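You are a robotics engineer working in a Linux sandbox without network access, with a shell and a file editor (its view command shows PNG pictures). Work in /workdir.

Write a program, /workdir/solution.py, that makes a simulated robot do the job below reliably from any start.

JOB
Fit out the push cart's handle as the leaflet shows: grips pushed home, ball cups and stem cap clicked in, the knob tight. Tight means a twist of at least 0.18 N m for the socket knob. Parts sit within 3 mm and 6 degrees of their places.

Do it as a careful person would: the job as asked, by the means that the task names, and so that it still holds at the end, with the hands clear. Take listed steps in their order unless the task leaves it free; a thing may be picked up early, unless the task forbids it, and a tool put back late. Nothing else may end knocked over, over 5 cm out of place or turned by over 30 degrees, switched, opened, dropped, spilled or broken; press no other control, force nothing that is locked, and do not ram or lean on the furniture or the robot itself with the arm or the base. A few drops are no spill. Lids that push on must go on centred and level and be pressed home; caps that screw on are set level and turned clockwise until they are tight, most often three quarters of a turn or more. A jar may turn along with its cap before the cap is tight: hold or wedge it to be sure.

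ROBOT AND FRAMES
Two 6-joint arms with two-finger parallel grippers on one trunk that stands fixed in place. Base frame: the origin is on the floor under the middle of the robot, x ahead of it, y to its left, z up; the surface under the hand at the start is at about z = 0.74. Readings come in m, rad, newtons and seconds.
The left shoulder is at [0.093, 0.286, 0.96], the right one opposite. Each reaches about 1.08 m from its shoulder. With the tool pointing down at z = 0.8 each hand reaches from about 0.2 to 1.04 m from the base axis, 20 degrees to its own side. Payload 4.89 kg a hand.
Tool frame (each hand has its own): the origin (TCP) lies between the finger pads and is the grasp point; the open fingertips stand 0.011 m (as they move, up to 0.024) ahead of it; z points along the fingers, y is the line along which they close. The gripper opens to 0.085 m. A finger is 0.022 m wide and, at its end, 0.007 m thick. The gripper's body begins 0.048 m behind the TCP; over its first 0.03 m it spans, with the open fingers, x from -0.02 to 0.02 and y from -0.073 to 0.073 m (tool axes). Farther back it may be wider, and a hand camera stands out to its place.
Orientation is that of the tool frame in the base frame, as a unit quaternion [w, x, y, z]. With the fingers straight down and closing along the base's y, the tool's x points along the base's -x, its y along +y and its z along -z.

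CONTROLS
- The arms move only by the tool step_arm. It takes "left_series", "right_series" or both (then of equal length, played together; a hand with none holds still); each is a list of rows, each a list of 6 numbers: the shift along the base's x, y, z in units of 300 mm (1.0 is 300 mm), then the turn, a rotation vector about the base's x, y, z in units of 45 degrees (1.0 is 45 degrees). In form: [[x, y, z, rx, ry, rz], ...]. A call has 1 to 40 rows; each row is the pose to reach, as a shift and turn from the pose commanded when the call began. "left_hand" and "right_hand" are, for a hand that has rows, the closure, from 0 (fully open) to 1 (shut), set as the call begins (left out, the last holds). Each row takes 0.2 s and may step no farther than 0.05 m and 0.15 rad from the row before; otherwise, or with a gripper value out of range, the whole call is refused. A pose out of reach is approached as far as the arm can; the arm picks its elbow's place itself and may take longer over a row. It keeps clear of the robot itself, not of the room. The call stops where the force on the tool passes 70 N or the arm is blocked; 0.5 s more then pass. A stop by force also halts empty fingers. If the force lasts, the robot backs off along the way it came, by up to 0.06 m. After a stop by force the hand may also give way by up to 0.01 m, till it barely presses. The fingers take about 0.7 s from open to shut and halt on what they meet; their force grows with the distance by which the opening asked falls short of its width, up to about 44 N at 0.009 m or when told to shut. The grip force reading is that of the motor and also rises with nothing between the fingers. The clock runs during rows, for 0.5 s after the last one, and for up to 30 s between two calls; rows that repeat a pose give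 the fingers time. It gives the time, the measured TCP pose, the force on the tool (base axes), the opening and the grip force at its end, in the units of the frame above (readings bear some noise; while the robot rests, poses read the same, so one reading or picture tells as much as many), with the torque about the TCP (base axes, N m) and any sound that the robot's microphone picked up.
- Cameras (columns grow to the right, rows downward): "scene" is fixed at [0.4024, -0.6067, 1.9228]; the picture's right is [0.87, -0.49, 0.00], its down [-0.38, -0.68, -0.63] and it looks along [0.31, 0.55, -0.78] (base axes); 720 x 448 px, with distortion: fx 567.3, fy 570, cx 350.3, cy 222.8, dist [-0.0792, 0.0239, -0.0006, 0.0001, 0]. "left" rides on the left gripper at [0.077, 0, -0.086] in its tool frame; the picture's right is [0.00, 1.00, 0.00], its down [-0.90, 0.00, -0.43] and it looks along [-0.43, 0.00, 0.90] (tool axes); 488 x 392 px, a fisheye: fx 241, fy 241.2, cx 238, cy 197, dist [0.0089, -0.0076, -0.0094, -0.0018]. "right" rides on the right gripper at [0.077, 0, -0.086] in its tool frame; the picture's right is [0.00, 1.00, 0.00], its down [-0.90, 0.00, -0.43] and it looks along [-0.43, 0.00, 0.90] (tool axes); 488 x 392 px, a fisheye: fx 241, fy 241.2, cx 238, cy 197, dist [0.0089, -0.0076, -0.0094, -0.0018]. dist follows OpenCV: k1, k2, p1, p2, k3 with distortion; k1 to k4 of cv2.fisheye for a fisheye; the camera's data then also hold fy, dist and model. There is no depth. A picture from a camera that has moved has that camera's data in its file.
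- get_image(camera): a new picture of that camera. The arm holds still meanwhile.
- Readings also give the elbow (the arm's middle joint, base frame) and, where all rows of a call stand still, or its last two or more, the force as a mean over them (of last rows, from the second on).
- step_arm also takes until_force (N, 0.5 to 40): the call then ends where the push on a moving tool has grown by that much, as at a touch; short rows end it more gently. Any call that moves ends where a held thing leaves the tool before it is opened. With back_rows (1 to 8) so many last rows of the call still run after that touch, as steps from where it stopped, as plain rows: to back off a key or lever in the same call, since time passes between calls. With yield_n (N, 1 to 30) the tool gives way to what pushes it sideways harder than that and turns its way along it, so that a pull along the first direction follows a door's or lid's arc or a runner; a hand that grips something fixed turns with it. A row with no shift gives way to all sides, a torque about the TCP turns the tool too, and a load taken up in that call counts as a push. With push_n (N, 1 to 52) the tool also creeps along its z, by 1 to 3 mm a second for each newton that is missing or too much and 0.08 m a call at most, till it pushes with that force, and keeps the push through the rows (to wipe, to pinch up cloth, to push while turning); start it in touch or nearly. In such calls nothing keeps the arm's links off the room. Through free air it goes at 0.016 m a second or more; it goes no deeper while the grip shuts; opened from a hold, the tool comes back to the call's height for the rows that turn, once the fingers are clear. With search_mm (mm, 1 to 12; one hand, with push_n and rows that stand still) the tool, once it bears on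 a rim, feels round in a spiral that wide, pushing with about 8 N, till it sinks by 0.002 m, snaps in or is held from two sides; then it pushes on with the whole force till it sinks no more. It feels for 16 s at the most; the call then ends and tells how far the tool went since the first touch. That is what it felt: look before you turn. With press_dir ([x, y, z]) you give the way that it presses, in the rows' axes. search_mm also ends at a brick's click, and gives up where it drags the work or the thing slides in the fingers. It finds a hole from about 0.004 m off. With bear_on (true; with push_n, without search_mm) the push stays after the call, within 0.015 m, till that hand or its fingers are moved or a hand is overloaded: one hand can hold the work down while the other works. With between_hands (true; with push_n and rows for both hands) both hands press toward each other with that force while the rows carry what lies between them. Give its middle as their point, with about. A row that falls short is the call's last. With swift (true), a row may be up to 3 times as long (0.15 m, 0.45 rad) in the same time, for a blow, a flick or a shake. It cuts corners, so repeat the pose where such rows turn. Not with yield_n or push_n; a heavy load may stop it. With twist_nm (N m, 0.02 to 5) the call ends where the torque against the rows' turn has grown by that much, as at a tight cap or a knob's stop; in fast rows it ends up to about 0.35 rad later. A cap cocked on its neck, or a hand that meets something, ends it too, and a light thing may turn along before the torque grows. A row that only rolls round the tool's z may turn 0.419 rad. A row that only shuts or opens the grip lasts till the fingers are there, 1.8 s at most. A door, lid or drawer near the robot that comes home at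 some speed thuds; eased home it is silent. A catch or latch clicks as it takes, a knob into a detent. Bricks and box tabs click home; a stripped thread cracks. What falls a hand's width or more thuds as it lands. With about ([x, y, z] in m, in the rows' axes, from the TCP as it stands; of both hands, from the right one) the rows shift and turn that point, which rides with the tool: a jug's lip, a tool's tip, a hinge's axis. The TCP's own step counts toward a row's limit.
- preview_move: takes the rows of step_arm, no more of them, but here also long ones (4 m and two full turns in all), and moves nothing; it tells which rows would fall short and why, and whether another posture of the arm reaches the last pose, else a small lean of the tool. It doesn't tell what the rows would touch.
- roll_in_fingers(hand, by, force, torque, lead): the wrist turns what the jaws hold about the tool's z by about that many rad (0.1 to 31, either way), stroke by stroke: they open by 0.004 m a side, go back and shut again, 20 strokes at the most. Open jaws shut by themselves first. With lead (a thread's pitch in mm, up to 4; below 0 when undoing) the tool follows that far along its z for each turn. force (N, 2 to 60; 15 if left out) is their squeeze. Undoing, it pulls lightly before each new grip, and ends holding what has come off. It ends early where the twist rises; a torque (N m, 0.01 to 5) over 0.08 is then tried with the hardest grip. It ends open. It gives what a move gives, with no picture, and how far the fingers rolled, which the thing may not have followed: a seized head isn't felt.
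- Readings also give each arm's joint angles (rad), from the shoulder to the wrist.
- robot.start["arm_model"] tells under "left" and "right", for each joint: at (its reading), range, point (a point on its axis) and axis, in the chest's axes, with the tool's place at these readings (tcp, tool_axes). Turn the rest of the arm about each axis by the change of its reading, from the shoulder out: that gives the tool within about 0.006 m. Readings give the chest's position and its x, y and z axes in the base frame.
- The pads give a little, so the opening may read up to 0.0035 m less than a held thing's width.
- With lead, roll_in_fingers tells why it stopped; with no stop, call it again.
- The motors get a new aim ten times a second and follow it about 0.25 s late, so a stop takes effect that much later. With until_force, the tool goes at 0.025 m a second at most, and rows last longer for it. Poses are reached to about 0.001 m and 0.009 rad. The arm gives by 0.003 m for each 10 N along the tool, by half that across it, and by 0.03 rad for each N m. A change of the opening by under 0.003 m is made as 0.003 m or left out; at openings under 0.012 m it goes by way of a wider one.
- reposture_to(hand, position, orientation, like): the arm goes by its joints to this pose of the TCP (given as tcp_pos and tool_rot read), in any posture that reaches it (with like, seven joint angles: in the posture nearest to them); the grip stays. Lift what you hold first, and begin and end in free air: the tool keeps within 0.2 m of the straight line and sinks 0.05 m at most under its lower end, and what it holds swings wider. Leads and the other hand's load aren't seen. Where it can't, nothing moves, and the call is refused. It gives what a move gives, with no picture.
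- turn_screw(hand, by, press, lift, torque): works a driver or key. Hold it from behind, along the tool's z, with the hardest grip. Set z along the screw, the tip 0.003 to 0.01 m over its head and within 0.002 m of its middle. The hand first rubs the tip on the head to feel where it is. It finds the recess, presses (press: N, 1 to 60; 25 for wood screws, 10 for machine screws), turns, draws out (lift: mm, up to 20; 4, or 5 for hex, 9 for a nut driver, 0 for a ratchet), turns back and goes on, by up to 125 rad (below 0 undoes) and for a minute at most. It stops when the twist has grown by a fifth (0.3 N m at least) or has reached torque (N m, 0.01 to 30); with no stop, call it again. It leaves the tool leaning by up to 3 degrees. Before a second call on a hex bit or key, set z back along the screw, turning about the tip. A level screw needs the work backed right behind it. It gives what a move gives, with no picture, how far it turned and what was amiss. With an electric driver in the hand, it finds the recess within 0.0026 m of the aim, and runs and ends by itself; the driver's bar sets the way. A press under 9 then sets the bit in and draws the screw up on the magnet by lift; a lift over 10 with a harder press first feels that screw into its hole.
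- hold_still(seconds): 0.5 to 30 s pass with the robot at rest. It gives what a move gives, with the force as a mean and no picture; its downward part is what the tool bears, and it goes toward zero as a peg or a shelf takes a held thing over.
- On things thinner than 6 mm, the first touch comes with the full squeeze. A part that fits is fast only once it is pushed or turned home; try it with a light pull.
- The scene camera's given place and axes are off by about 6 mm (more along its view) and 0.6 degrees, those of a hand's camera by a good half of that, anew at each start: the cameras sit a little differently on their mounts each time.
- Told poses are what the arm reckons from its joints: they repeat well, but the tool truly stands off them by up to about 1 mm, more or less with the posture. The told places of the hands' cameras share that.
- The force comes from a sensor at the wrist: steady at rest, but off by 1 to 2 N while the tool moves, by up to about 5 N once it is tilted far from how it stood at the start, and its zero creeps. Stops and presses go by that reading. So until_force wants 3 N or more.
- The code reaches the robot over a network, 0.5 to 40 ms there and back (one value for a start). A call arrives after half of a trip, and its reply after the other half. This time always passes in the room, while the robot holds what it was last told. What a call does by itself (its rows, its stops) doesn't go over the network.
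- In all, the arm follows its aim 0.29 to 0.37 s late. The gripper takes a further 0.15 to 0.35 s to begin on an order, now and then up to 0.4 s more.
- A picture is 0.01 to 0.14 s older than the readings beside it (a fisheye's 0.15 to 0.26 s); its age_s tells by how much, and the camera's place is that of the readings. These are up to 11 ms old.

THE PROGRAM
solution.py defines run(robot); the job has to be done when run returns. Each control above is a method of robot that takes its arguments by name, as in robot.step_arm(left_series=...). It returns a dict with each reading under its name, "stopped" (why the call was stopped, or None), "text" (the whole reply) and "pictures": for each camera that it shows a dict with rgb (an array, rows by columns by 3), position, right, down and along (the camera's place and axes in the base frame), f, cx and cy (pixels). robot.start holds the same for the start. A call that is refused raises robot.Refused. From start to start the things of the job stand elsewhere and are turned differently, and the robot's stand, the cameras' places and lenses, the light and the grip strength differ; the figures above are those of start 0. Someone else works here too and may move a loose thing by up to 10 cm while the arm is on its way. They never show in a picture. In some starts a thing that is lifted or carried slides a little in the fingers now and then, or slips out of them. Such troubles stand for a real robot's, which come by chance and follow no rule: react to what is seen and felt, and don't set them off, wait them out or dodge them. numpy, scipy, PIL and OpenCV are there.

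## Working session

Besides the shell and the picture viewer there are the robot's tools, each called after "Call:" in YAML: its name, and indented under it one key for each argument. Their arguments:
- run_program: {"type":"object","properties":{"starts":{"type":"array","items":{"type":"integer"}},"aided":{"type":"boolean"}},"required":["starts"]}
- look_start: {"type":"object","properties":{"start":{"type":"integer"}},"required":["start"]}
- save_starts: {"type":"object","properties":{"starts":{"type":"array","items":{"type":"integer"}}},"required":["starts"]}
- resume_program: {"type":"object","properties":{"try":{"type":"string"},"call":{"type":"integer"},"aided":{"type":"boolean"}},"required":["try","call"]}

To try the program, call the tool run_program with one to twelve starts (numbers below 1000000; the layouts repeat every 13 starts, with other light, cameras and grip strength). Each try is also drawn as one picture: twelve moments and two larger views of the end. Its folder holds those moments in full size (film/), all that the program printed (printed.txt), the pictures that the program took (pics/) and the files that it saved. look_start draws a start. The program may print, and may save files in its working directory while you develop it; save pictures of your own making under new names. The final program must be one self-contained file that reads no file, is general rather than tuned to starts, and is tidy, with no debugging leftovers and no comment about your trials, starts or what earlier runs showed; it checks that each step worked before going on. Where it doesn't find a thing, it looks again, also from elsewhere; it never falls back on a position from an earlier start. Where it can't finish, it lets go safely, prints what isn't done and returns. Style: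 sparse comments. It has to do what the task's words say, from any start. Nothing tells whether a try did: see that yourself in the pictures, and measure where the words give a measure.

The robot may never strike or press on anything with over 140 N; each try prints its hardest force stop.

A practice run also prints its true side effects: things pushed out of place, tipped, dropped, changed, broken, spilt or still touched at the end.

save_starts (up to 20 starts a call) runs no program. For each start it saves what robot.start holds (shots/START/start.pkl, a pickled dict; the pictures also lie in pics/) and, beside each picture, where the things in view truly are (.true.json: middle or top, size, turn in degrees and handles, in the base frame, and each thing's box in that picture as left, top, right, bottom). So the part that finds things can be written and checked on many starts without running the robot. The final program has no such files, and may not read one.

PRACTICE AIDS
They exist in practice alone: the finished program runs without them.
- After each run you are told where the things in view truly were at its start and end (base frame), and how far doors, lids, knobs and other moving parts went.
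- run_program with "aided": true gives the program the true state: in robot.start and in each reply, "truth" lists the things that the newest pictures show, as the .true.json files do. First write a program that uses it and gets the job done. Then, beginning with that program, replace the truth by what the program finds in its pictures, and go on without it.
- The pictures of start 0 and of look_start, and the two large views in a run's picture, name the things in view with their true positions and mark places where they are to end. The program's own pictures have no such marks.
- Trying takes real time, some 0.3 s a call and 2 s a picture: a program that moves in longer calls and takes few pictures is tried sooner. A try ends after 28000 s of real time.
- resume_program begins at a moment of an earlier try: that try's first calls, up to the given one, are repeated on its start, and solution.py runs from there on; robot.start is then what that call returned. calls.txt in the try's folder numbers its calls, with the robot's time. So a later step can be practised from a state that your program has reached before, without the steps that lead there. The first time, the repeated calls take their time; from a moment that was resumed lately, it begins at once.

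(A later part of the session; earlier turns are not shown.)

```bash
cd /workdir; cat p7_*.py | head -290
```

```text
# ---------------------------------------------------------------- the job

FAR_CORNER = np.array([1.12, 0.6])
SEARCH_ORDER = [BALLS, LIDS, SOCKETS, CAPS, CUPS, BRUSHES, TEES, PENCILS, HOLDERS, GRIPS, TUBES, KNOBS]
GRIP_LANES = Shape([slab(BAR_X - 35, BAR_X + 35, -BAR_END - 125, BAR_END + 125, -50, 60)])
TIGHT_TWIST = 0.3
SURE = 0.66


def vantage(x, y, z, yaw=0, pitch=0):
    return frame([x, y, z], pointing(yaw * DEG, pitch * DEG))


def upright(part):
    """A part's pose; for a tee in its rack, without the lean that the jaws will take out of it."""
    if part.kind is not TEES or part.fallen:
        return part.pose
    return pivoted(part.pose, swing(part.pose[:3, 2], UP), np.array(TEES.hold) * MM)


def in_place(kind, pose, goal):
    """Whether a part is seen in its seat; a tee has play in its hole."""
    axis = 0 if kind is GRIPS else 2
    lean = 0 if kind is BALLS else np.arccos(min(abs(pose[:3, axis] @ goal[:3, axis]), 1))
    off = norm(carry(pose, kind.shape.middle) - carry(goal, kind.shape.middle))
    play = 1.6 if kind is TEES else 1
    return off < 3.3 * play * MM and lean < 5.5 * play * DEG


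class Job:
    def __init__(self, robot):
        self.rig = Rig(robot)
        self.hands = self.rig.hands
        self.parts, self.fixtures, self.console = [], [], {}
        self.corner = AREA_LOW

    @property
    def bench(self):
        return BENCHTOP, frame([*self.corner, BENCH])

    def things(self, hand=None, but=(), loose=True):
        console = self.console.get(hand or self.hands[0])
        return [(shape, console) for shape in (CONSOLE, BOARD, STUDS) if console is not None] + self.fixtures + [
            (part.kind.shape, part.pose) for part in self.parts
            if part not in but and not part.lost and (loose or part.seated)]

    def filled(self, kinds):
        return [(kind.shape, self.console[self.hands[0]] @ seat) for kind in kinds for seat in kind.seats]

    def plan_seating(self, part, seat, things):
        if part.fallen and part.kind not in PEGS:
            return None
        goals = {hand: self.console[hand] @ seat for hand in self.hands}
        return next(plan_moves(self.hands, part, [goals], things, True), None)

    # ------------------------------------------------------------ looking

    def first_look(self):
        views = []
        for x, apart in ((0.8, 0.28), (0.7, 0.2), (0.88, 0.38)):
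            self.rig.move_both([vantage(x, 0.12 + hand.sign * apart, 0.97) for hand in self.hands])
            views += [hand.look() for hand in self.hands]
            rough = spot(views, CONSOLE, frame(DECK * UP, yaw=-45 * DEG), 90 * DEG, cell=4 * MM, most=1)
            if rough:
                return views, rough[0][0]
        raise DeadEnd("the console was not found")

    def survey(self):
        """Measures the console with each hand's camera, and finds the parts."""
        left, right = self.hands
        views, console = self.first_look()
        close = {left: [vantage(0.03, 0.04, 0.11), vantage(0.03, 0.03, 0.1, -80), vantage(0.07, 0.03, 0.1, -10, 28),
                        vantage(-0.01, 0.11, 0.1, 70)],
                 right: [vantage(0.025, -0.075, 0.11, 10), vantage(0.01, -0.065, 0.11, 90),
                         vantage(0.07, -0.07, 0.11, 25, 28), vantage(-0.01, -0.15, 0.11, -50)]}
        wide = {left: [vantage(0.92, 0.42, 0.92, 0, 20), vantage(0.72, 0.38, 0.93)],
                right: [vantage(0.92, -0.24, 0.93, 0, 25), vantage(0.72, -0.25, 0.95, -20)]}
        for near, far in ((left, right), (right, left)):
            own = []
            for pose, other in itertools.zip_longest(close[near], wide[far]):
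                goals = {near: console @ pose, far: far.tool if other is None else other}
                self.rig.move_both([goals[left], goals[right]])
                own.append(near.look())
                views += own[-1:] + ([] if other is None else [far.look()])
            measured = calibrate(own, console)
            if measured is None:
                raise Trouble("the console was not seen clearly")
            self.console[near] = measured
            log("calibration", near.side, measured[:3, 3], near.eye.seat * 1e3)
        self.corner = spot_bench_corner(views)
        for kind in SEARCH_ORDER:
            poses = find(views, kind, self.things(), self.corner, FAR_CORNER, len(kind.seats))
            self.parts += [Part(kind, pose) for pose in poses]
            self.parts += [Part(kind, console, lost=True) for _ in kind.seats[len(poses):]]
        self.fixtures += spot_leaflet(views, self.things())
        for kinds, margin, height in (([BALLS], 24, 12), (PEGS, 21, 20)):
            row = [part.pose for part in self.parts if part.kind in kinds and not part.lost]
            self.fixtures += [rack_under(row, margin, height)] if len(row) > 1 else []
        log("missing", [part.kind.name for part in self.parts if part.lost])
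        return True

    def look_from(self, hand, pose, avoid=()):
        self.travel(hand, pose, OPEN, avoid=avoid)
        return hand.look()

    def look_around(self, part, place, height):
        """Looks at a place from three sides, and keeps clear of the part whichever way up it may be there."""
        hands = sorted(self.hands, key=lambda hand: abs(hand.base[1] - place[1]))
        tall = np.ptp(part.kind.shape.points[:, 2])
        space = Shape([rod(45, 0, max(place[2] - BENCH + tall / 2, tall) / MM)]), frame([*place[:2], BENCH])
        return [self.look_from(hand, pose, [space])
                for hand, pose in viewpoints(hands, place, self.things(but=[part]), space, height)]

    def inspect(self, part, place, guesses=()):
        """Looks closely at a place; returns the part's pose if it is there, and how sure that is."""
        known, views = self.things(but=[part]), self.look_around(part, place, 0.065)
        pose, support = fit_anyhow(views, part.kind, known, self.bench, place, guesses) if len(views) > 1 else (None, 0)
        log("inspected", part.kind.name, place, len(views), None if pose is None else (carry(pose, part.kind.shape.middle).round(4).tolist(), round(tilt_of(pose))), keep(part, place, known, len(views)))
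        [show(view, [] if pose is None else [(part.kind.shape, pose)], f"inspect{k}") for k, view in enumerate(views)]
        return pose, support

    def search(self, part, views=()):
        """Finds a part again, near where it was or else anywhere on the bench; returns whether it did."""
        kind, near, views, tried, best = part.kind, part.middle[:2], list(views), [], 0
        part.lost = part.strayed = True
        for reach in (0.18, 1.0):
            if reach < 1:
                views += self.look_around(part, np.r_[np.clip(near, self.corner, [0.92, 0.56]), BENCH + 0.02], 0.16)
            else:
                views += [self.look_from(self.hands[y < 0.09], vantage(x, y, 0.96, 0, pitch))
                          for y in (0.45, 0.22, -0.02, -0.26) for x, pitch in ((0.7, 0), (0.9, 20))]
            low, high = np.maximum(near - reach, self.corner), np.minimum(near + reach, FAR_CORNER)
            for lead in leads(views, kind, self.things(), self.bench, low, high):
                if best < SURE and all(norm(lead - other) > 0.025 for other in tried):
                    tried.append(lead)
                    pose, support = self.inspect(part, lead)
                    if support > best:
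                        part.pose, best = pose, support
            if best > (SURE if kind.shape.colour == "dark" and part.fallen else 0):
                break
        part.lost = not best
        note("refound", self.hands[0], part) if best else 0
        return not part.lost

    def sight(self, hand, part):
        """Looks at a loose part from where the hand is; returns whether it is about where it was."""
        view, before = hand.look(), part.middle
        pose, quality = refine([view], part.kind, part.pose, self.things(hand, [part]), 5)
        log("sighted", part.kind.name, between(part.pose, pose) * 1e3, round(quality, 2))
        show(view, [(part.kind.shape, pose)], "take")
        if quality > 0.35:
            part.pose = pose
            return norm(part.middle - before) < 5 * MM
        hover, opening, labelled = hand.tool, hand.width, part.pose
        if not self.search(part, [view]) or norm(part.middle - before) > 5 * MM or part.kind not in RACKED or part.fallen:
            return False
        part.pose = frame(part.pose[:3, 3], turn(swing(labelled[:3, 2], part.pose[:3, 2])) @ labelled[:3, :3])
        self.travel(hand, hover, opening)
        return True

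    # ------------------------------------------------------------ carrying

    def travel(self, hand, goal, opening=None, avoid=()):
        for other in self.hands:
            if other is not hand and norm(between(other.tool, other.home)[:3]) > 0.02:
                self.hop(other, other.home, avoid=avoid)
        self.hop(hand, goal, opening, 2, avoid)

    def hop(self, hand, goal, opening=None, rest=0, avoid=()):
        things = [*self.things(hand, [hand.part]), *avoid]
        if hand.part:
            hand.follow(low_route(hand, goal, things, self.corner[0]) + [goal] * (rest + 1))
        else:
            corners = high_route(hand, goal, max(hand.width, opening or 0), things)
            hand.move(*corners, opening=opening, stride=0.045, rest=rest)

    def take(self, part, plan):
        hand, kind = plan.hand, part.kind
        grasp = upright(part) @ plan.spin @ plan.grasp
        top = carry(part.pose, kind.shape.points)[:, 2].max()
        self.travel(hand, shifted(grasp, max(top + 0.036 - grasp[2, 3], 0.03) * UP), plan.opening)
        if not self.sight(hand, part):
            raise Trouble(f"the {kind.name} has moved")
        grasp = upright(part) @ plan.spin @ plan.grasp
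        above = shifted(grasp, (hand.tool[2, 3] - grasp[2, 3] - 0.006) * UP)
        hand.move(above)
        if plan.room < 3 * MM or part.fallen:
            hand.settle(above)
        slim = kind in (TEES, PENCILS) and 60 < tilt_of(part.pose) < 120
        for _ in range(2):
            if hand.tool[2, 3] - grasp[2, 3] > (-1 if slim else 2) * MM:
                hand.feel(shifted(grasp, -4 * MM * slim * UP), 5 if slim else 6, 5 * MM if slim else 0.01)
        caught = hand.tool[2, 3] - grasp[2, 3] < (8 if part.fallen and kind in (TUBES, SOCKETS) else 3) * MM
        if caught:
            hand.jaws(26 * MM if kind is GRIPS else 0)
            log("grasp miss", between(hand.tool, grasp) * 1e3, hand.width)
            caught = hand.grips(kind)
        if not caught:
            part.failures.append(grasp)
            hand.jaws(plan.opening)
            hand.move(above)
            raise Trouble(f"the {kind.name} was not caught")
        part.pose = part.pose @ plan.spin
        hand.part, hand.held = part, inv(hand.tool) @ part.pose
        hand.held[1, 3] -= (inv(hand.tool) @ grasp)[1, 3]
        note("grasped", hand)
        if kind not in PEGS or part.fallen:
            shift = way_clear(hand, part, self.things(hand, [part]))
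            if shift.any():
                log("drawing out", shift * 1e3)
                hand.move(shifted(hand.tool, 2 * MM * UP), shifted(hand.tool, shift), stride=0.01)
        hand.move(shifted(hand.tool, (0.024 if kind in PEGS else 0.012) * UP), stride=0.012)

    def check_hold(self, hand):
        """Looks how the part sits in the fingers; returns the picture and how well the part was seen."""
        view, part = hand.look(), hand.part
        held, support = refit_held(view, part.kind, hand.held, self.things(hand, [part]))
        log("held", between(hand.held, held) * 1e3, round(support, 2))
        note("aim", hand)
        hand.held = held
        return view, support

    def let_go(self, hand):
        part = hand.part
        part.pose, hand.part = hand.tool @ hand.held, None
        hand.jaws((part.kind.width + 6) * MM)
        hand.move(*raised(hand.tool, 15, 45), stride=0.02, rest=2)

    def set_down(self, hand, goal):
        """Puts the held part on the bench or back in its rack."""
        part = hand.part
        self.travel(hand, shifted(goal, 0.035 * UP) @ inv(hand.held))
        view, _ = self.check_hold(hand)
        show(view, [(part.kind.shape, view.tool @ hand.held)], "down")
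        hand.move(shifted(goal, 0.025 * UP) @ inv(hand.held))
        hand.feel(shifted(goal, -0.008 * UP) @ inv(hand.held), 4)
        self.let_go(hand)
        part.lost = part.fallen or abs(part.pose[2, 3] - goal[2, 3]) > 4 * MM
        part.pose = frame([*part.pose[:2, 3], goal[2, 3]], goal[:3, :3])

    def free_places(self, part, things):
        """Places on the bench that stay clear of the whole job, the nearest first."""
        kind, console = part.kind, self.console[self.hands[0]]
        seat = console @ kind.seats[0]
        things = things + self.filled(STEPS)
        if not all(other.seated for other in self.parts if other.kind is GRIPS):
            things.append((GRIP_LANES, console))
        length, size = [kind.shape.radius] * 2 if kind in PEGS else np.ptp(kind.shape.points[:, :2], axis=0) / 2
        low = self.corner + [size, length] + 0.02 + 0.05 * (part.fallen or kind is BALLS)
        grid = np.dstack(np.meshgrid(np.arange(low[0], 1.0, 0.015), np.arange(low[1], 0.56 - length, 0.015))).reshape(-1, 2)
        body = [end * (length - size) * seat[:3, 0] + (BENCH + z) * UP for end in (-1, 1) for z in (0.008, 0.03, 0.055)]
        room = np.min([shape.distances(pose, np.c_[grid, np.zeros(len(grid))] + point, 0.15)
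                       for shape, pose in things for point in body], 0) - size
        cost = norm(grid - part.middle[:2], axis=1) + 0.5 * norm(grid - seat[:2, 3], axis=1) \
            + 6 * np.maximum((0.08 if part.fallen else 0.04) - room, 0)
        spots = [grid[k] for k in np.argsort(cost) if room[k] > (-0.015 if kind in PEGS else 0.012)]
        return [dict.fromkeys(self.hands, frame([*xy, BENCH], seat[:3, :3])) for xy in spots[:90:6] + spots[90:390:20]]

    def plan_aside(self, part, things, roundabout=False):
        """A move that turns a fallen part up or makes a part ready to fit; if roundabout, one that leads to that."""
        kind = part.kind
        later = things + self.filled(STEPS[:STEPS.index(kind)])
        for plan in plan_moves(self.hands, part, self.free_places(part, things), things, False):
            moved = Part(kind, plan.goal)
            if (moved.fallen and tilt_of(moved.pose) < tilt_of(part.pose) - 40 or self.plan_seating(moved, kind.seats[0], later)
                    or roundabout and self.plan_aside(moved, things)):
                return plan
        return None

    def set_aside(self, part):
        """Moves a part to a free place; returns whether there was a way to."""
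        things = self.things(but=[part])
        plan = self.plan_aside(part, things) or part.fallen and self.plan_aside(part, things, True)
        if plan:
            log("===== aside", part.kind.name, plan.hand.side, round(plan.room * 1e3, 1), plan.goal[:3, 3], pitches(part, plan), round(tilt_of(plan.goal)))
            self.take(part, plan)
            self.set_down(plan.hand, plan.goal)
        return bool(plan)

    def drag(self, part):
        """Draws a part that the fingers can't get round into the open, under their tips; returns whether there was a way."""
        plan = plan_drag(self.hands, part, self.things(but=[part]), self.corner[0])
        if plan:
            hand, tool, shift = plan
            log("===== drag", part.kind.name, hand.side, tool[:3, 3], round(180 - tilt_of(tool)), shift * 1e3)
            part.failures.append(tool)
            self.travel(hand, *raised(tool, 30), 0)
            hand.feel(*raised(tool, -10), 4)
```

```bash
cd /workdir; cat p7_*.py | tail -n +291; cat x1.py
```

```text
            hand.play(hand.line(hand.tool, shifted(hand.tool, shift), 4 * MM), push_n=5, press_dir=[0, 0, -1])
            hand.move(*raised(hand.tool, 5, 45), stride=0.01)
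            part.pose, part.lost = shifted(part.pose, shift), True
        return bool(plan)

    # ------------------------------------------------------------ seating

    def aim(self, hand, goal):
        """Looks at the held part over its goal; returns the goal as this picture has it."""
        view, support = self.check_hold(hand)
        part, console = hand.part, self.console[hand]
        held = (part.kind.shape, view.tool @ hand.held)
        seen, sure = fit_pose([view], CONSOLE, console, steps(x=0.7, y=0.7, z=0.2), (2, 2),
                              self.things(hand, [part])[3:] + [held])
        log("console", between(console, seen) * 1e3, round(sure, 2))
        show(view, [held, (CONSOLE, seen)], "aim")
        if support < 0.35:
            raise Trouble(f"the {part.kind.name} does not sit in the fingers as it should")
        return seen @ inv(console) @ goal if sure > 0.4 else goal

    def short(self, hand, goal):
        """How many mm the held part is from home."""
        return between(goal, hand.tool @ hand.held)[:3] @ way_out(hand.part.kind, goal) / MM

    def enter(self, hand, goal):
        """Leads the held part into its seat till it bears; returns the goal as last seen."""
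        kind = hand.part.kind
        way = way_out(kind, goal)
        enough = {GRIPS: kind.entry - 8, KNOBS: 7.4, LIDS: 3, BALLS: 3}.get(kind, kind.entry / 2)
        for attempt, (ahead, aside) in enumerate(((0, 0), (1.6, 0), (-1.6, 0), (0, 1.2), (0, -1.2))):
            start = shifted(goal, way * (kind.entry + 12) * MM) @ inv(hand.held)
            hand.move(start, stride=0.01, rest=2) if attempt else self.travel(hand, start)
            side = hand.tool[:3, 1]
            seen = shifted(self.aim(hand, goal), (ahead * np.cross(side, way) + aside * side) * MM)
            home = seen @ inv(hand.held)
            mouth = shifted(home, way * (kind.entry + 2.5) * MM)
            hand.move(mouth, stride=0.01, rest=1)
            hand.settle(mouth)
            self.rig.snaps = 0
            depth = {GRIPS: kind.entry - 15}.get(kind, -6) * MM
            touched = kind is TEES and hand.feel(shifted(home, way * (kind.entry - 4) * MM), 3, 1.5 * MM)
            touched = touched or hand.feel(shifted(home, way * depth), 8 if kind is GRIPS else 4)
            log("first touch", touched, round(self.short(hand, seen), 2), between(hand.tool, home) * 1e3)
            if self.short(hand, seen) > enough and kind is not TEES:
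                hand.search(-way, min(4 + 2 * attempt, 8))
                log("searched", round(self.short(hand, seen), 2), between(hand.tool, home) * 1e3)
            if self.short(hand, seen) <= enough:
                return seen
            hand.move(shifted(hand.tool, way * 8 * MM), stride=0.005)
        hand.part.failures.append(goal @ inv(hand.held))
        raise Trouble(f"the {kind.name} did not go in")

    def push_home(self, hand, goal):
        """Pushes a grip up to its collar, with a fresh hold as long as a gap shows and shrinks."""
        part, way, held, gap = hand.part, way_out(GRIPS, goal), hand.held, np.inf
        for force in (32, 40, 40):
            hand.jaws(0)
            hand.feel(shifted(hand.tool, -way * (self.short(hand, goal) + 16) * MM), force)
            log("pushed", round(self.short(hand, goal), 2))
            self.let_go(hand)
            view = hand.look()
            pose, support = fit_pose([view], GRIP, goal, [np.r_[way * MM, 0, 0, 0]] + steps(x=0.4, z=0.3, rx=0.3, rz=0.3),
                                     (40, 2), self.things(hand, [part]))
            before, gap = gap, between(goal, pose)[:3] @ way
            log("gap", round(gap * 1e3, 1), round(support, 2))
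            show(view, [(GRIP, pose)], "gap")
            if gap < (4 if before - gap < 0.7 * MM else 2.2) * MM:
                return
            grasp = shifted(goal, gap * way) @ inv(held)
            hand.move(*raised(grasp, 40, 0), opening=(GRIPS.width + 12) * MM, stride=0.01, rest=2)
            hand.part = part
        self.let_go(hand)
        raise DeadEnd("a foam grip does not go home")

    def click_in(self, hand, goal):
        """Presses a cup or the cap till it snaps: first in the jaws, then with the fingertips on its top."""
        kind = hand.part.kind
        hand.push(-UP, 28, 8 * MM)
        log("pressed", round(self.short(hand, goal), 2), self.rig.snaps)
        self.let_go(hand)
        opening = 26 * MM if kind is CUPS else 0
        top = carry(goal, kind.shape.points)[:, 2].max() + finger_joints(opening)[1] * MM
        pose = frame([*goal[:2, 3], top], turn(swing(hand.tool[:3, 2], -UP)) @ hand.tool[:3, :3])
        for force in (28, 38):
            if not self.rig.snaps:
                hand.move(*raised(pose, 14), opening=opening, stride=0.01, rest=3)
                hand.push(-UP, force, 16 * MM)
                log("fingertips", (hand.tool[2, 3] - top) / MM, self.rig.snaps)
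                hand.move(*raised(pose, 35), stride=0.02, rest=2)

    def tighten(self, hand, goal):
        """Turns the knob down a lobe at a time, and the last of the way by degrees."""
        grasp, aim = inv(hand.held), hand.tool
        start = frame([*goal[:2, 3], (hand.tool @ hand.held)[2, 3]], goal[:3, :3])
        idle = hand.reading("wrist_torque")[2]

        def pose(angle, down=0.0):
            return shifted(start, -(min(0.15 * stroke, 3) + down) * MM * UP) @ frame(yaw=-angle * DEG) @ grasp

        for stroke in range(50):
            angle = 0
            while angle < 70:
                arc = [pose(a, 1.5 * (stroke < 3)) for a in np.arange(72, angle, -6)[::-1]]
                stopped = hand.play(arc + [pose(72)], start=aim, twist_nm=0.25)
                aim, angle = (hand.tool, yaw_of(grasp @ inv(hand.tool) @ start) / DEG) if stopped else (pose(72), 72)
                twists = []
                while stopped and (len(twists) < 3 or twists[-1] > 0.11) and len(twists) < 20:
                    angle += 1.2
                    hand.play([pose(angle)] * 3, start=aim)
                    aim = pose(angle)
                    twists.append(hand.reading("wrist_torque")[2] - idle)
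                    log("twist", stroke, round(angle, 1), round(twists[-1], 2))
                    if sum(twists[-2:]) / 2 > TIGHT_TWIST:
                        self.let_go(hand)
                        return
            hand.jaws((KNOBS.width + 8) * MM)
            idle = (idle + hand.reading("wrist_torque")[2]) / 2
            hand.play([pose(a) for a in np.linspace(angle, 0, 12)[1:]], start=aim)
            aim = pose(0)
            hand.jaws(0)
            if not hand.grips(KNOBS):
                raise Trouble("the knob came off its stud")
        self.let_go(hand)
        raise DeadEnd("the knob does not get tight")

    def seat(self, part, plan):
        hand, kind, goal = plan.hand, part.kind, plan.goal
        if kind is KNOBS:
            goal = stroke_start(hand, goal, plan.grasp, self.things(hand, [part]))
        goal = self.enter(hand, goal)
        fasten = {GRIPS: self.push_home, CAPS: self.click_in, CUPS: self.click_in, KNOBS: self.tighten}.get(kind)
        fasten(hand, goal) if fasten else self.let_go(hand)
        if kind is KNOBS:
            goal = frame(goal[:3, 3], part.pose[:3, :3])
        elif kind is not GRIPS:
            self.confirm(hand, part, goal)
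        note("done", hand, part)
        part.pose, part.seated = goal, True

    def confirm(self, hand, part, goal):
        """Looks whether a part that has been let go sits in its seat; in doubt, from all sides."""
        kind, view, others = part.kind, hand.look(), self.things(hand, [part])
        pose, support = fit_pose([view], kind.shape, goal, steps(x=0.5, y=0.5, z=0.3, rx=1, ry=1), (2, 2), others)
        coloured = view.filling(kind.shape, pose, others)[1]
        log("seated", between(goal, pose) * 1e3, round(coloured, 2), round(support, 2))
        show(view, [(kind.shape, pose)], "done")
        heard = self.rig.snaps or kind not in (CAPS, CUPS)
        if heard and support > (0.4 if kind is TEES else 0.55) and coloured > 0.35 and in_place(kind, pose, goal):
            return
        pose, _ = self.inspect(part, carry(goal, kind.shape.middle), [goal])
        if pose is None or part.kind is not BALLS and pose[2, 2] < 0 or not in_place(kind, pose, goal):
            part.pose, part.lost, part.strayed = goal if pose is None else pose, pose is None, True
            raise Trouble(f"the {kind.name} does not sit in its place")

    # ------------------------------------------------------------ the steps

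    def advance(self, kind, seat):
        """Fits a part to the seat and returns True, or else moves one thing that stands in the way of that."""
        loose = sorted((part for part in self.parts if part.kind is kind and not part.seated),
                       key=lambda part: -part.strayed - part.pose[1, 3] * (np.sign(seat[1, 3]) if kind is GRIPS else 1))
        if not loose:
            part = Part(kind, self.console[self.hands[0]] @ seat)
            if not self.search(part):
                raise DeadEnd(f"no {kind.name} was found")
            self.parts.append(part)
            return False
        movable = [part for part in self.parts if not part.seated and (part.kind not in RACKED or part.strayed)]
        for part in loose:
            plan = self.plan_seating(part, seat, self.things(but=[part]))
            if plan and not crowding(part, plan, [other for other in movable if other is not part], 3 * MM):
                log("=====", kind.name, plan.hand.side, round(plan.room * 1e3, 1), round(plan.cost, 2), pitches(part, plan))
                self.take(part, plan)
                self.seat(part, plan)
                return True
            if part.fallen and not plan and self.set_aside(part):
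                return False
        for move, part in itertools.product((self.set_aside, self.drag), loose):
            others = [other for other in movable if other is not part]
            plan = self.plan_seating(part, seat, self.things(but=movable + [part]))
            crowd = crowding(part, plan, others, ROOMY) if plan else []
            if any(map(move, crowd + [part] * (part in movable))):
                return False
        raise DeadEnd(f"there is no way to get at the {kind.name}")

    def free_hemmed(self):
        """Moves a part aside that earlier steps would leave too little room to pick up; returns whether none is left."""
        for part in self.parts:
            earlier = self.filled(STEPS[:STEPS.index(part.kind)])
            if part.kind not in RACKED and clearance(part.kind.shape.points, [part.pose], earlier, 0.05) < 0.045:
                plan = self.plan_seating(part, part.kind.seats[0], self.things(loose=False) + earlier)
                if (plan is None or plan.room < 4 * MM) and self.set_aside(part):
                    return False
        return True

    def put_away(self, hand):
        """Puts down what a hand still holds after a mishap."""
        part = hand.part
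        if not hand.grips(part.kind):
            part.pose, part.lost, hand.part = hand.tool @ hand.held, True, None
            note("dropped", hand, part)
            return
        hand.move(shifted(hand.tool, 0.02 * UP))
        things = self.things(but=[part])
        places = [] if part.kind in RACKED else self.free_places(part, things)
        plan = next(plan_moves(self.hands, part, places, things, False), None)
        self.set_down(hand, plan.goal if plan else part.pose)

    def recover(self):
        for hand in self.hands:
            if hand.part:
                self.put_away(hand)
        for part in [part for part in self.parts if part.lost]:
            if not self.search(part):
                self.parts.remove(part)

    def persist(self, step, *arguments):
        """Repeats a step until it reports that it is done, and clears up after each mishap."""
        reason = "it makes no headway"
        for _ in range(12):
            try:
                self.recover()
                if step(*arguments):
                    return
            except Trouble as trouble:
                log("TROUBLE", trouble)
                reason = trouble
        raise DeadEnd(reason)

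    def withdraw(self):
        """Leaves both hands empty and clear of the work."""
        for hand in self.hands:
            with suppress(Trouble):
                if hand.part:
                    self.put_away(hand)
            with suppress(Trouble):
                if hand.part:
                    hand.feel(shifted(hand.tool, (BENCH - hand.tool[2, 3]) * UP), 4, 0.01)
                    self.let_go(hand)
            with suppress(Trouble):
                self.hop(hand, hand.home)


def run(robot):
    job = Job(robot)
    remaining = [(kind, seat) for kind in STEPS for seat in kind.seats]
    try:
        job.persist(job.survey)
        job.persist(job.free_hemmed)
        while remaining:
            job.persist(job.advance, *remaining[0])
            remaining.pop(0)
    except DeadEnd as reason:
        print(f"Stopped: {reason}. Not fitted: {', '.join(kind.name for kind, _ in remaining)}.")
    else:
        print("The handle is fitted out.")
    finally:
        job.withdraw()
# experiment: drags and the body's outline
def run(robot):
    g=np.random.default_rng(int(abs(robot.start['left_tcp_pos'][0]*1e4+robot.start['right_tcp_pos'][1]*1e4)))
    job=Job(robot)
    try:
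        job.survey(); _dump(job)
        left,right=job.hands
        def true(part):
            t=_true(part.kind,part.middle); return t and (t['centre'],t['tilt'])
        if g.random()<.5:
            hand=right; c=job.console[hand]; edge=carry(c,np.array([46,-206.2,0])*MM)
            for L in (60,72,84,96,108):
                axes=pointing(-90*DEG,55*DEG); tool=frame(edge-axes@[-.037,0,-L*MM],axes)
                th=job.things()[3:]
                if not hand.reaches(tool) or hand_room(hand,raised(tool,-4,30),0,th)<.003: log('probe skipped',L); continue
                job.travel(hand,*raised(tool,40),0); t=hand.feel(*raised(tool,-8),5)
                log('PROBE',L,t,carry(inv(hand.tool),edge)*1e3); hand.move(*raised(tool,40))
        kinds=[CAPS,CUPS,KNOBS,SOCKETS,TEES,PENCILS,BRUSHES,TUBES,TEES]
        for k in g.permutation(len(kinds))[:4]:
            kind=kinds[k]; part=[p for p in job.parts if p.kind is kind and not p.strayed][0]
            try:
                if kind in PEGS or kind is TUBES:
                    plan=job.plan_seating(part,kind.seats[0],job.things(but=[part])); job.take(part,plan); hand=plan.hand
                    part.pose=frame([.76,-.17,BENCH]); goal=job.free_places(Part(kind,frame([.76,-.17,BENCH],turn([1.5,0,0]))),job.things(but=[part]))[0][hand]
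                    tool=shifted(frame(goal[:3,3],(hand.tool@hand.held)[:3,:3]),.004*UP)
                    if kind is TUBES: tool=frame(tool[:3,3]+.012*UP,turn([.45,0,0])@tool[:3,:3])
                    job.travel(hand,tool@inv(hand.held)); hand.jaws(.06); part.pose,part.lost,hand.part=tool,True,None; hand.move(*raised(hand.tool,60)); job.recover()
                before=part.middle; t0=true(part)
                job.drag(part); want=part.middle-before; job.recover()
                log('RESULT',kind.name,'wanted',(want*1e3).round(),'got',((part.middle-before)*1e3).round(),round(tilt_of(part.pose)),t0,true(part))
            except Trouble as e: log('TROUBLE',e); job.recover()
        job.withdraw()
    except Exception:
        _p(traceback.format_exc()); _save()
```

```bash
cd /workdir; cat t56.py; cat dev.py | head -60; cat p2_*.py
```

```text
# planning for the last refound pose of a kind in a run
__name__='x'
exec(open('t30.py').read())
ims=[]
for a in sys.argv[1:]:
    run,kind,*k=a.split(':'); r=R(run)
    n=[t for t in r.notes if t['what']=='refound' and kind in t['kind']][int(k[0]) if k else -1]
    job=job_of(run,n['n']); K={k.name:k for k in STEPS}[n['kind']]
    part=[p for p in job.parts if p.kind is K and not p.seated][0]; part.pose=n['pose']; part.strayed=True
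    th=job.things(but=[part]); t=time.time()
    seat=job.plan_seating(part,K.seats[0],th); aside=job.plan_aside(part,th) or part.fallen and job.plan_aside(part,th,True); t1=time.time()
    plan=plan_drag(job.hands,part,th,job.corner[0])
    print(a,part.middle,round(tilt_of(part.pose)),'seat',bool(seat),'aside',aside and (pitches(part,aside),round(tilt_of(aside.goal)),round(aside.room*1e3,1)),'drag',plan and (plan[0].side,plan[1][:3,3],round(180-tilt_of(plan[1])),(plan[2]*1e3).round()),round(t1-t),round(time.time()-t1),flush=True)
    if plan:
        part.pose=shifted(part.pose,plan[2]); print('    then',bool(job.plan_seating(part,K.seats[0],th) or job.plan_aside(part,th) or part.fallen and job.plan_aside(part,th,True)))
import pickle,json,sys,time
for f in ('p1_geometry','p2_models','p3_vision','p4_finding','p5_hands','p6_plan','p7_job'): exec(compile(open(f'/workdir/{f}.py').read(),f,'exec'))
np.set_printoptions(precision=4,suppress=True,linewidth=190)
def load(run,eyes=None):
    eyes=eyes or {'left':Eye(),'right':Eye()}
    out=[]
    for p in pickle.load(open(f'/workdir/runs/{run}/views.pkl','rb')):
        if p['cam']=='scene': out.append(None); continue
        v=View(p,eyes[p['cam']],p.get('w',0.0852)); v.p=p; v.hand=p['cam']; v.tag=p['tag']; out.append(v)
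    return out,eyes
def draw(v,items=(),box=None,k=3,gam=0.6,flip=True,pad=25,size=None):
    im=cv2.resize(np.ascontiguousarray(v.rgb[:,:,::-1]),None,fx=k,fy=k,interpolation=cv2.INTER_CUBIC)
    im=(255*(np.clip(im,0,255)/255)**gam).astype(np.uint8); allp=[]
    for shape,pose in items:
        L=Outline(v,shape,pose,spacing=max(1.5,7/k)); allp.append(L.pixels)
        for q,o in zip(L.pixels,L.outer):
            q=((q+.5)*k-.5).round().astype(int); im[q[1]:q[1]+2,q[0]:q[0]+2]=(255,0,255) if o else (0,255,255)
    if size is not None:
        c=np.vstack(allp); c=(c.min(0)+c.max(0))/2 if len(c) else np.array([244,196]); c=np.clip(c,np.array(size)/2,[488,392]-np.array(size)/2); a=(c-np.array(size)/2).astype(int); box=(*a,*(a+size))
    if box is not None: im=im[int(box[1]*k):int(box[1]*k)+int((box[3]-box[1])*k),int(box[0]*k):int(box[0]*k)+int((box[2]-box[0])*k)]
    return np.ascontiguousarray(im[::-1,::-1]) if flip else im
def sheet(ims,n,name='v/a.png'):
    H=max(i.shape[0] for i in ims); W=max(i.shape[1] for i in ims)
    ims=[np.pad(i,((0,H-i.shape[0]),(0,W-i.shape[1]),(0,0))) for i in ims]
    ims+=[ims[0]*0]*(-len(ims)%n)
    cv2.imwrite('/workdir/'+name,np.vstack([np.hstack(ims[i:i+n]) for i in range(0,len(ims),n)]))
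def fitdims(groups,make,d0,windows=(4,3,2,1.5,1.2),prior=1.0):
    """groups: list of (views,pose,freedom,held); make(**dims)->(pieces,rims)"""
    names=list(d0); x0=np.r_[[d0[k] for k in names],np.zeros(sum(len(g[2]) for g in groups))]; x=x0.copy(); nd=len(names)
    def poses(x):
        o=nd; P=[]
        for g in groups:
            n=len(g[2]); P.append(nudged(g[1],x[o:o+n]@np.array(g[2]).reshape(n,6))); o+=n
        return P
    def pts(x):
        a,b=make(**dict(zip(names,x[:nd]))); return np.vstack(list(a)+list(b))*MM
    for w in windows:
        sh=Shape(*make(**dict(zip(names,x[:nd])))); L=[]
        for gi,(g,P) in enumerate(zip(groups,poses(x))):
            for v in g[0]:
                l=Outline(v,sh,v.tool@P if g[3] else P)
                if len(l.pixels)>3: l.scan(np.ceil(w)); L.append((gi,l,*l.snap(np.zeros(len(l.pixels)),w)))
        def res(x):
            p=pts(x); P=poses(x)
            return np.r_[np.concatenate([(l.offsets(carry(l.view.tool@P[gi] if groups[gi][3] else P[gi],p))-t)*np.sqrt(wt) for gi,l,t,wt in L]),(x-x0)*prior*0.3]
        x=least_squares(res,x,loss='soft_l1',f_scale=max(.3,w/5),diff_step=None,max_nfev=8,x_scale=1.0).x
    r=res(x); print({k:round(float(a),2) for k,a in zip(names,x)},'med',np.median(abs(r[r!=0])).round(2))
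    return Shape(*make(**dict(zip(names,x[:nd])))),poses(x)
import glob
class R:
    def __init__(s,run):
        s.run=run=run.replace('_','_start'); s.dir=f'/workdir/runs/{run}'
        s.states=[pickle.load(open(f,'rb')) for f in sorted(glob.glob(s.dir+'/state*.pkl'))]
        st=s.states[0]; s.eyes={'left':Eye(),'right':Eye()}
        for e,d in zip(s.eyes.values(),st['eyes']): e.seat,e.cast=d[:2]
        s.raw={int(p['tag']):p for p in pickle.load(open(s.dir+'/views.pkl','rb'))}
        s.notes=pickle.load(open(s.dir+'/notes.pkl','rb')); s.console=dict(zip(('left','right'),st['console'])); s._v={}
    def view(s,n):
        if n not in s._v:
            p=s.raw[n]; v=View(p,s.eyes[p['cam']],p['w']); v.p=p; v.hand=p['cam']; v.tag=n; s._v[n]=v

# ---------------------------------------------------------------- the gripper

def finger_joints(opening):
    """In mm, in the tool's y and z: the pad's face and tip, and the joints of one finger's links."""
    face = opening / MM / 2
    knuckle = np.array([face + 7.5, -77.5 + np.sqrt(57.5 ** 2 - (face - 5.7) ** 2)])
    swing = np.arcsin(37 / 57.5) - np.arcsin((face - 5.7) / 57.5)
    crank = np.array([30.6, -83.5]) + 31.8 * np.array([np.cos(swing - 0.13), np.sin(swing - 0.13)])
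    return face, knuckle[1] + 44.5, knuckle, knuckle + [18, -6.5], crank


def finger_shape(opening):
    face, tip, knuckle, heel, crank = finger_joints(opening)

    def link(half_width, *joints):
        return np.array([[x, y + 6.5 * np.cos(a), z + 6.5 * np.sin(a)] for x in (-half_width, half_width)
                         for y, z in joints for a in np.arange(8) * np.pi / 4])

    side = [slab(-11, 11, face, face + 7.5, tip - 37.5, tip),
            slab(-7.5, 7.5, face + 7, face + 14, tip - 42, tip - 10),
            link(13.5, knuckle, heel), link(19.5, (13.2, -77.5), knuckle), link(13.5, heel, crank),
            link(13.5, crank, (30.6, -83.5))]
    return Shape(side + [points * [1, -1, 1] for points in side] + [slab(-37, 37, -37, 37, -150, -65, 25)])


@lru_cache(maxsize=None)
def hand_points(opening_mm):
    """The surface of the gripper, its camera and the wrist."""
    fingers = finger_shape(opening_mm * MM)
    fine, coarse = fingers.skin(3.5 * MM), fingers.skin(7 * MM)
    bulk = Shape([slab(30, 100, -24, 24, -135, -72), rod(45, -300, -140)]).skin(12 * MM)
    return np.vstack([fine[fine[:, 2] > -20 * MM], coarse[coarse[:, 2] <= -20 * MM], bulk])


# ---------------------------------------------------------------- the console
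# Its frame: the middle cup hole on its top face; x away from the bar, y along the bar.

BENCH = 0.74
DECK = BENCH + 50 * MM
BAR_X, BAR_Z, BAR_END, COLLAR = -56, 3.6, 158.2, 56


def along_bar(points):
    return points[:, [0, 2, 1]] + [BAR_X, 0, BAR_Z]


CONSOLE = Shape(
    [slab(-26, 86, -110, 110, -26, 0, 11.5), slab(20.2, 72, -206.2, -90, -26, 0, 11.5),
     slab(28.2, 63.8, 100, 130.3, -26, 0, 3), slab(-74, -26, -23, 23, -14.4, 20.2, 3, 1.5),
     along_bar(rod(11, -BAR_END, BAR_END, 1.5)), along_bar(rod(15.7, COLLAR - 4, COLLAR)),
     along_bar(rod(15.7, -COLLAR, 4 - COLLAR))],
    [circle(12.7, 0, 0, y) for y in (-60, 0, 60)] + [circle(2.75, 0, 60, y) for y in (-12, -40, -68)]
    + [circle(6.7, 0, -4, -96), circle(4, 0, 60, -96), oblong(35.6, 78.2, 9.7, 100.4, 0),
       oblong(35.5, 56.6, 115.7, 126.8, 0)], "grey")


# ---------------------------------------------------------------- the parts

def star(radius, z):
    angle = np.arange(60) * np.pi / 30
    spoke = radius + 1.7 * np.sin(5 * angle)
    return np.c_[spoke * np.cos(angle), spoke * np.sin(angle), np.full(60, z)]


def sleeve(squash=1.0):
    size = np.array([1, squash, 1])
    return Shape([rod(16.7, -50, 50, 1.7)[:, [2, 0, 1]] * size],
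                 [circle(11.5, 50)[:, [2, 0, 1]] * size, circle(11.5, -50)[::-1, [2, 0, 1]] * size], "dark")


GRIP = sleeve()
CAP = Shape([rod(13.7, 0, 14.1, 0.8)], [circle(12.9, 14.4), circle(13.7, 0)[::-1], circle(5, 0)[::-1]], "red")
CUP = Shape([rod(20, 9.8, 22.4, 1), rod(12, 0, 11, 0.8)], [circle(15, 22.4), circle(11.5, 0)[::-1]], "green")
BALL = Shape([sphere(21.4)], [], "white")
LID = Shape([slab(-49, 49, -25, 25, 6.3, 10, 3), slab(-45, 45, -21, 21, 0, 7), slab(-20, 20, -5, 5, 9, 24, 1)],
            [oblong(-49, 49, -25, 25, 10, 3), oblong(-19.8, 19.8, -4.7, 4.7, 23.8)], "blue")
TEE = Shape([lathe((0.8, 0), (2.1, 6), (2.1, 45)), lathe((2.1, 44), (5.4, 53), (5.4, 54))], [], "orange", 2)
PENCIL = Shape([rod(3.2, 0, 74), lathe((3.2, 73.5), (0.5, 88))], [], "yellow")
BRUSH = Shape([rod(5.8, 0, 52), rod(5.8, 51, 69), rod(8.7, 68, 77), rod(8.1, 76, 96)], [], "blue")
HOLDER = Shape([rod(38, 0, 55.8, 0.6), slab(36, 53, -9.8, 9.8, 48, 55.8), slab(43, 53, -9.8, 9.8, 26, 50)],
               [circle(35.3, 55.8)], "dark")
HOOK = Shape([slab(37, 53, -9.7, 9.7, 53, 56)], [], "grey")
SOCKET = Shape([np.vstack([rod(14.1, 0, 12, 0.6), rod(20.9, 0, 12, 0.6, 54)]), rod(20.9, 0, 35, 0.3, 54)],
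               [circle(15.35, 35, 54), circle(4.3, 12), circle(3.4, 12, 22)], "red")
KNOB = Shape([np.vstack([star(15.1, 11), star(15.1, 20.1), star(12.9, 22.4)]), rod(10.1, 0, 12)],
             [star(15.3, 20.3), circle(9.8, 0)[::-1]], "dark")
TUBE = Shape([rod(14.85, 0, 100, 1), rod(17.7, 96, 110.6, 1.3)], [circle(12.9, 110.7)], "dark")
BOARD = Shape([slab(-78, 92, -97, 97, -50, -40), slab(-22, 82, -60, 60, -41, -25)], [], "grey")
BENCHTOP = Shape([slab(0, 580, 0, 1100, -50, 0)])
SUNK = Shape([rod(30, 0, 19)])
SPECK = Shape([sphere(10, 60)])
STUDS = Shape([rod(4.5, 20, 30, x=-54), rod(3.5, 0, 21, x=46, y=-130), rod(3, 0, 10, x=46, y=-152)], [], "grey")


def at(x, y, z, yaw=0):
    return frame(np.array([x, y, z]) * MM, yaw=yaw * DEG)


@dataclass(eq=False)
class Kind:
    """A sort of part. Lengths are in mm, angles in degrees; heights count from the part's origin."""
    name: str
    shape: Shape
    seats: list
    entry: float             # its way from the mouth of its seat to home
    width: float             # what the jaws close on
    hold: tuple              # the middle of that
    tip: float               # the lowest that the fingertips may come
    period: float = 0        # the turn after which it looks the same; 0 if it is round
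    keyed: bool = False      # whether it has to be turned one way in its seat
    rest: float = 0          # its height over the bench as it is laid out
    pitches: tuple = (0, 15, 30)
    across: tuple = (0,)     # the ways that the hand may head
    around: tuple = (0,)     # turns of the whole grasp about the part's axis
    along: tuple = (0,)      # shifts of the whole grasp along the part's x


STEEP = (0, 15, 25, 35, 45)
GRIPS = Kind("foam grip", GRIP, [at(BAR_X, side * (COLLAR + 50), BAR_Z, -90 * side) for side in (1, -1)],
             BAR_END - COLLAR, 33, (-20, 0, 0), -12, 180, True, rest=16.5, pitches=(0, 15, -15), across=(0, 180),
             along=(0, -14, 18))
CAPS = Kind("stem cap", CAP, [at(-54, 0, 20.2)], 9.6, 28, (0, 0, 9), 2.5)
CUPS = Kind("ball cup", CUP, [at(0, y, -10) for y in (-60, 0, 60)], 10, 39.5, (0, 0, 18), 12)
BALLS = Kind("golf ball", BALL, [at(0, y, 27.3) for y in (0, -60, 60)], 6, 42.7, (0, 0, 0), -11, rest=30, pitches=STEEP)
LIDS = Kind("lid", LID, [at(57, 55, -6.5, 90)], 6.5, 10, (0, 0, 19), 12, 180, True, across=(0, 180))
TEES = Kind("golf tee", TEE, [at(60, y, -22) for y in (-12, -40, -68)], 22, 10.8, (0, 0, 53), 38, rest=5, pitches=STEEP)
PENCILS = Kind("pencil", PENCIL, [at(60, -96, -22)], 22, 7, (0, 0, 64), 48, rest=5, pitches=STEEP)
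BRUSHES = Kind("brush", BRUSH, [at(-4, -96, -22)], 22, 17.6, (0, 0, 72), 58, rest=5, pitches=STEEP)
HOLDERS = Kind("drink holder", HOLDER, [at(46, 169.2, -48, -90)], 22, 4.4, (0, -36, 46), 34, 360, True,
               pitches=(0, 15), across=(0, 180), around=(0, 180, 40, 140, -45, -135, -90))
SOCKETS = Kind("umbrella socket", SOCKET, [at(46, -130, 0, -90)], 21, 42, (54, 0, 26), 14, 360, True,
               pitches=(0, 15), across=tuple(range(0, 360, 30)))
KNOBS = Kind("knob", KNOB, [at(46, -130, 13)], 8, 31.6, (0, 1.2, 17), 9, 72, across=(0, 180))
TUBES = Kind("umbrella tube", TUBE, [at(46, -184, 12)], 24, 35.6, (0, 0, 103), 88)
STEPS = [GRIPS, CAPS, CUPS, BALLS, LIDS, TEES, PENCILS, BRUSHES, HOLDERS, SOCKETS, KNOBS, TUBES]
PEGS = (TEES, PENCILS, BRUSHES)
RACKED = PEGS + (BALLS,)
SQUAT = (CAPS, CUPS, SOCKETS, KNOBS)
```

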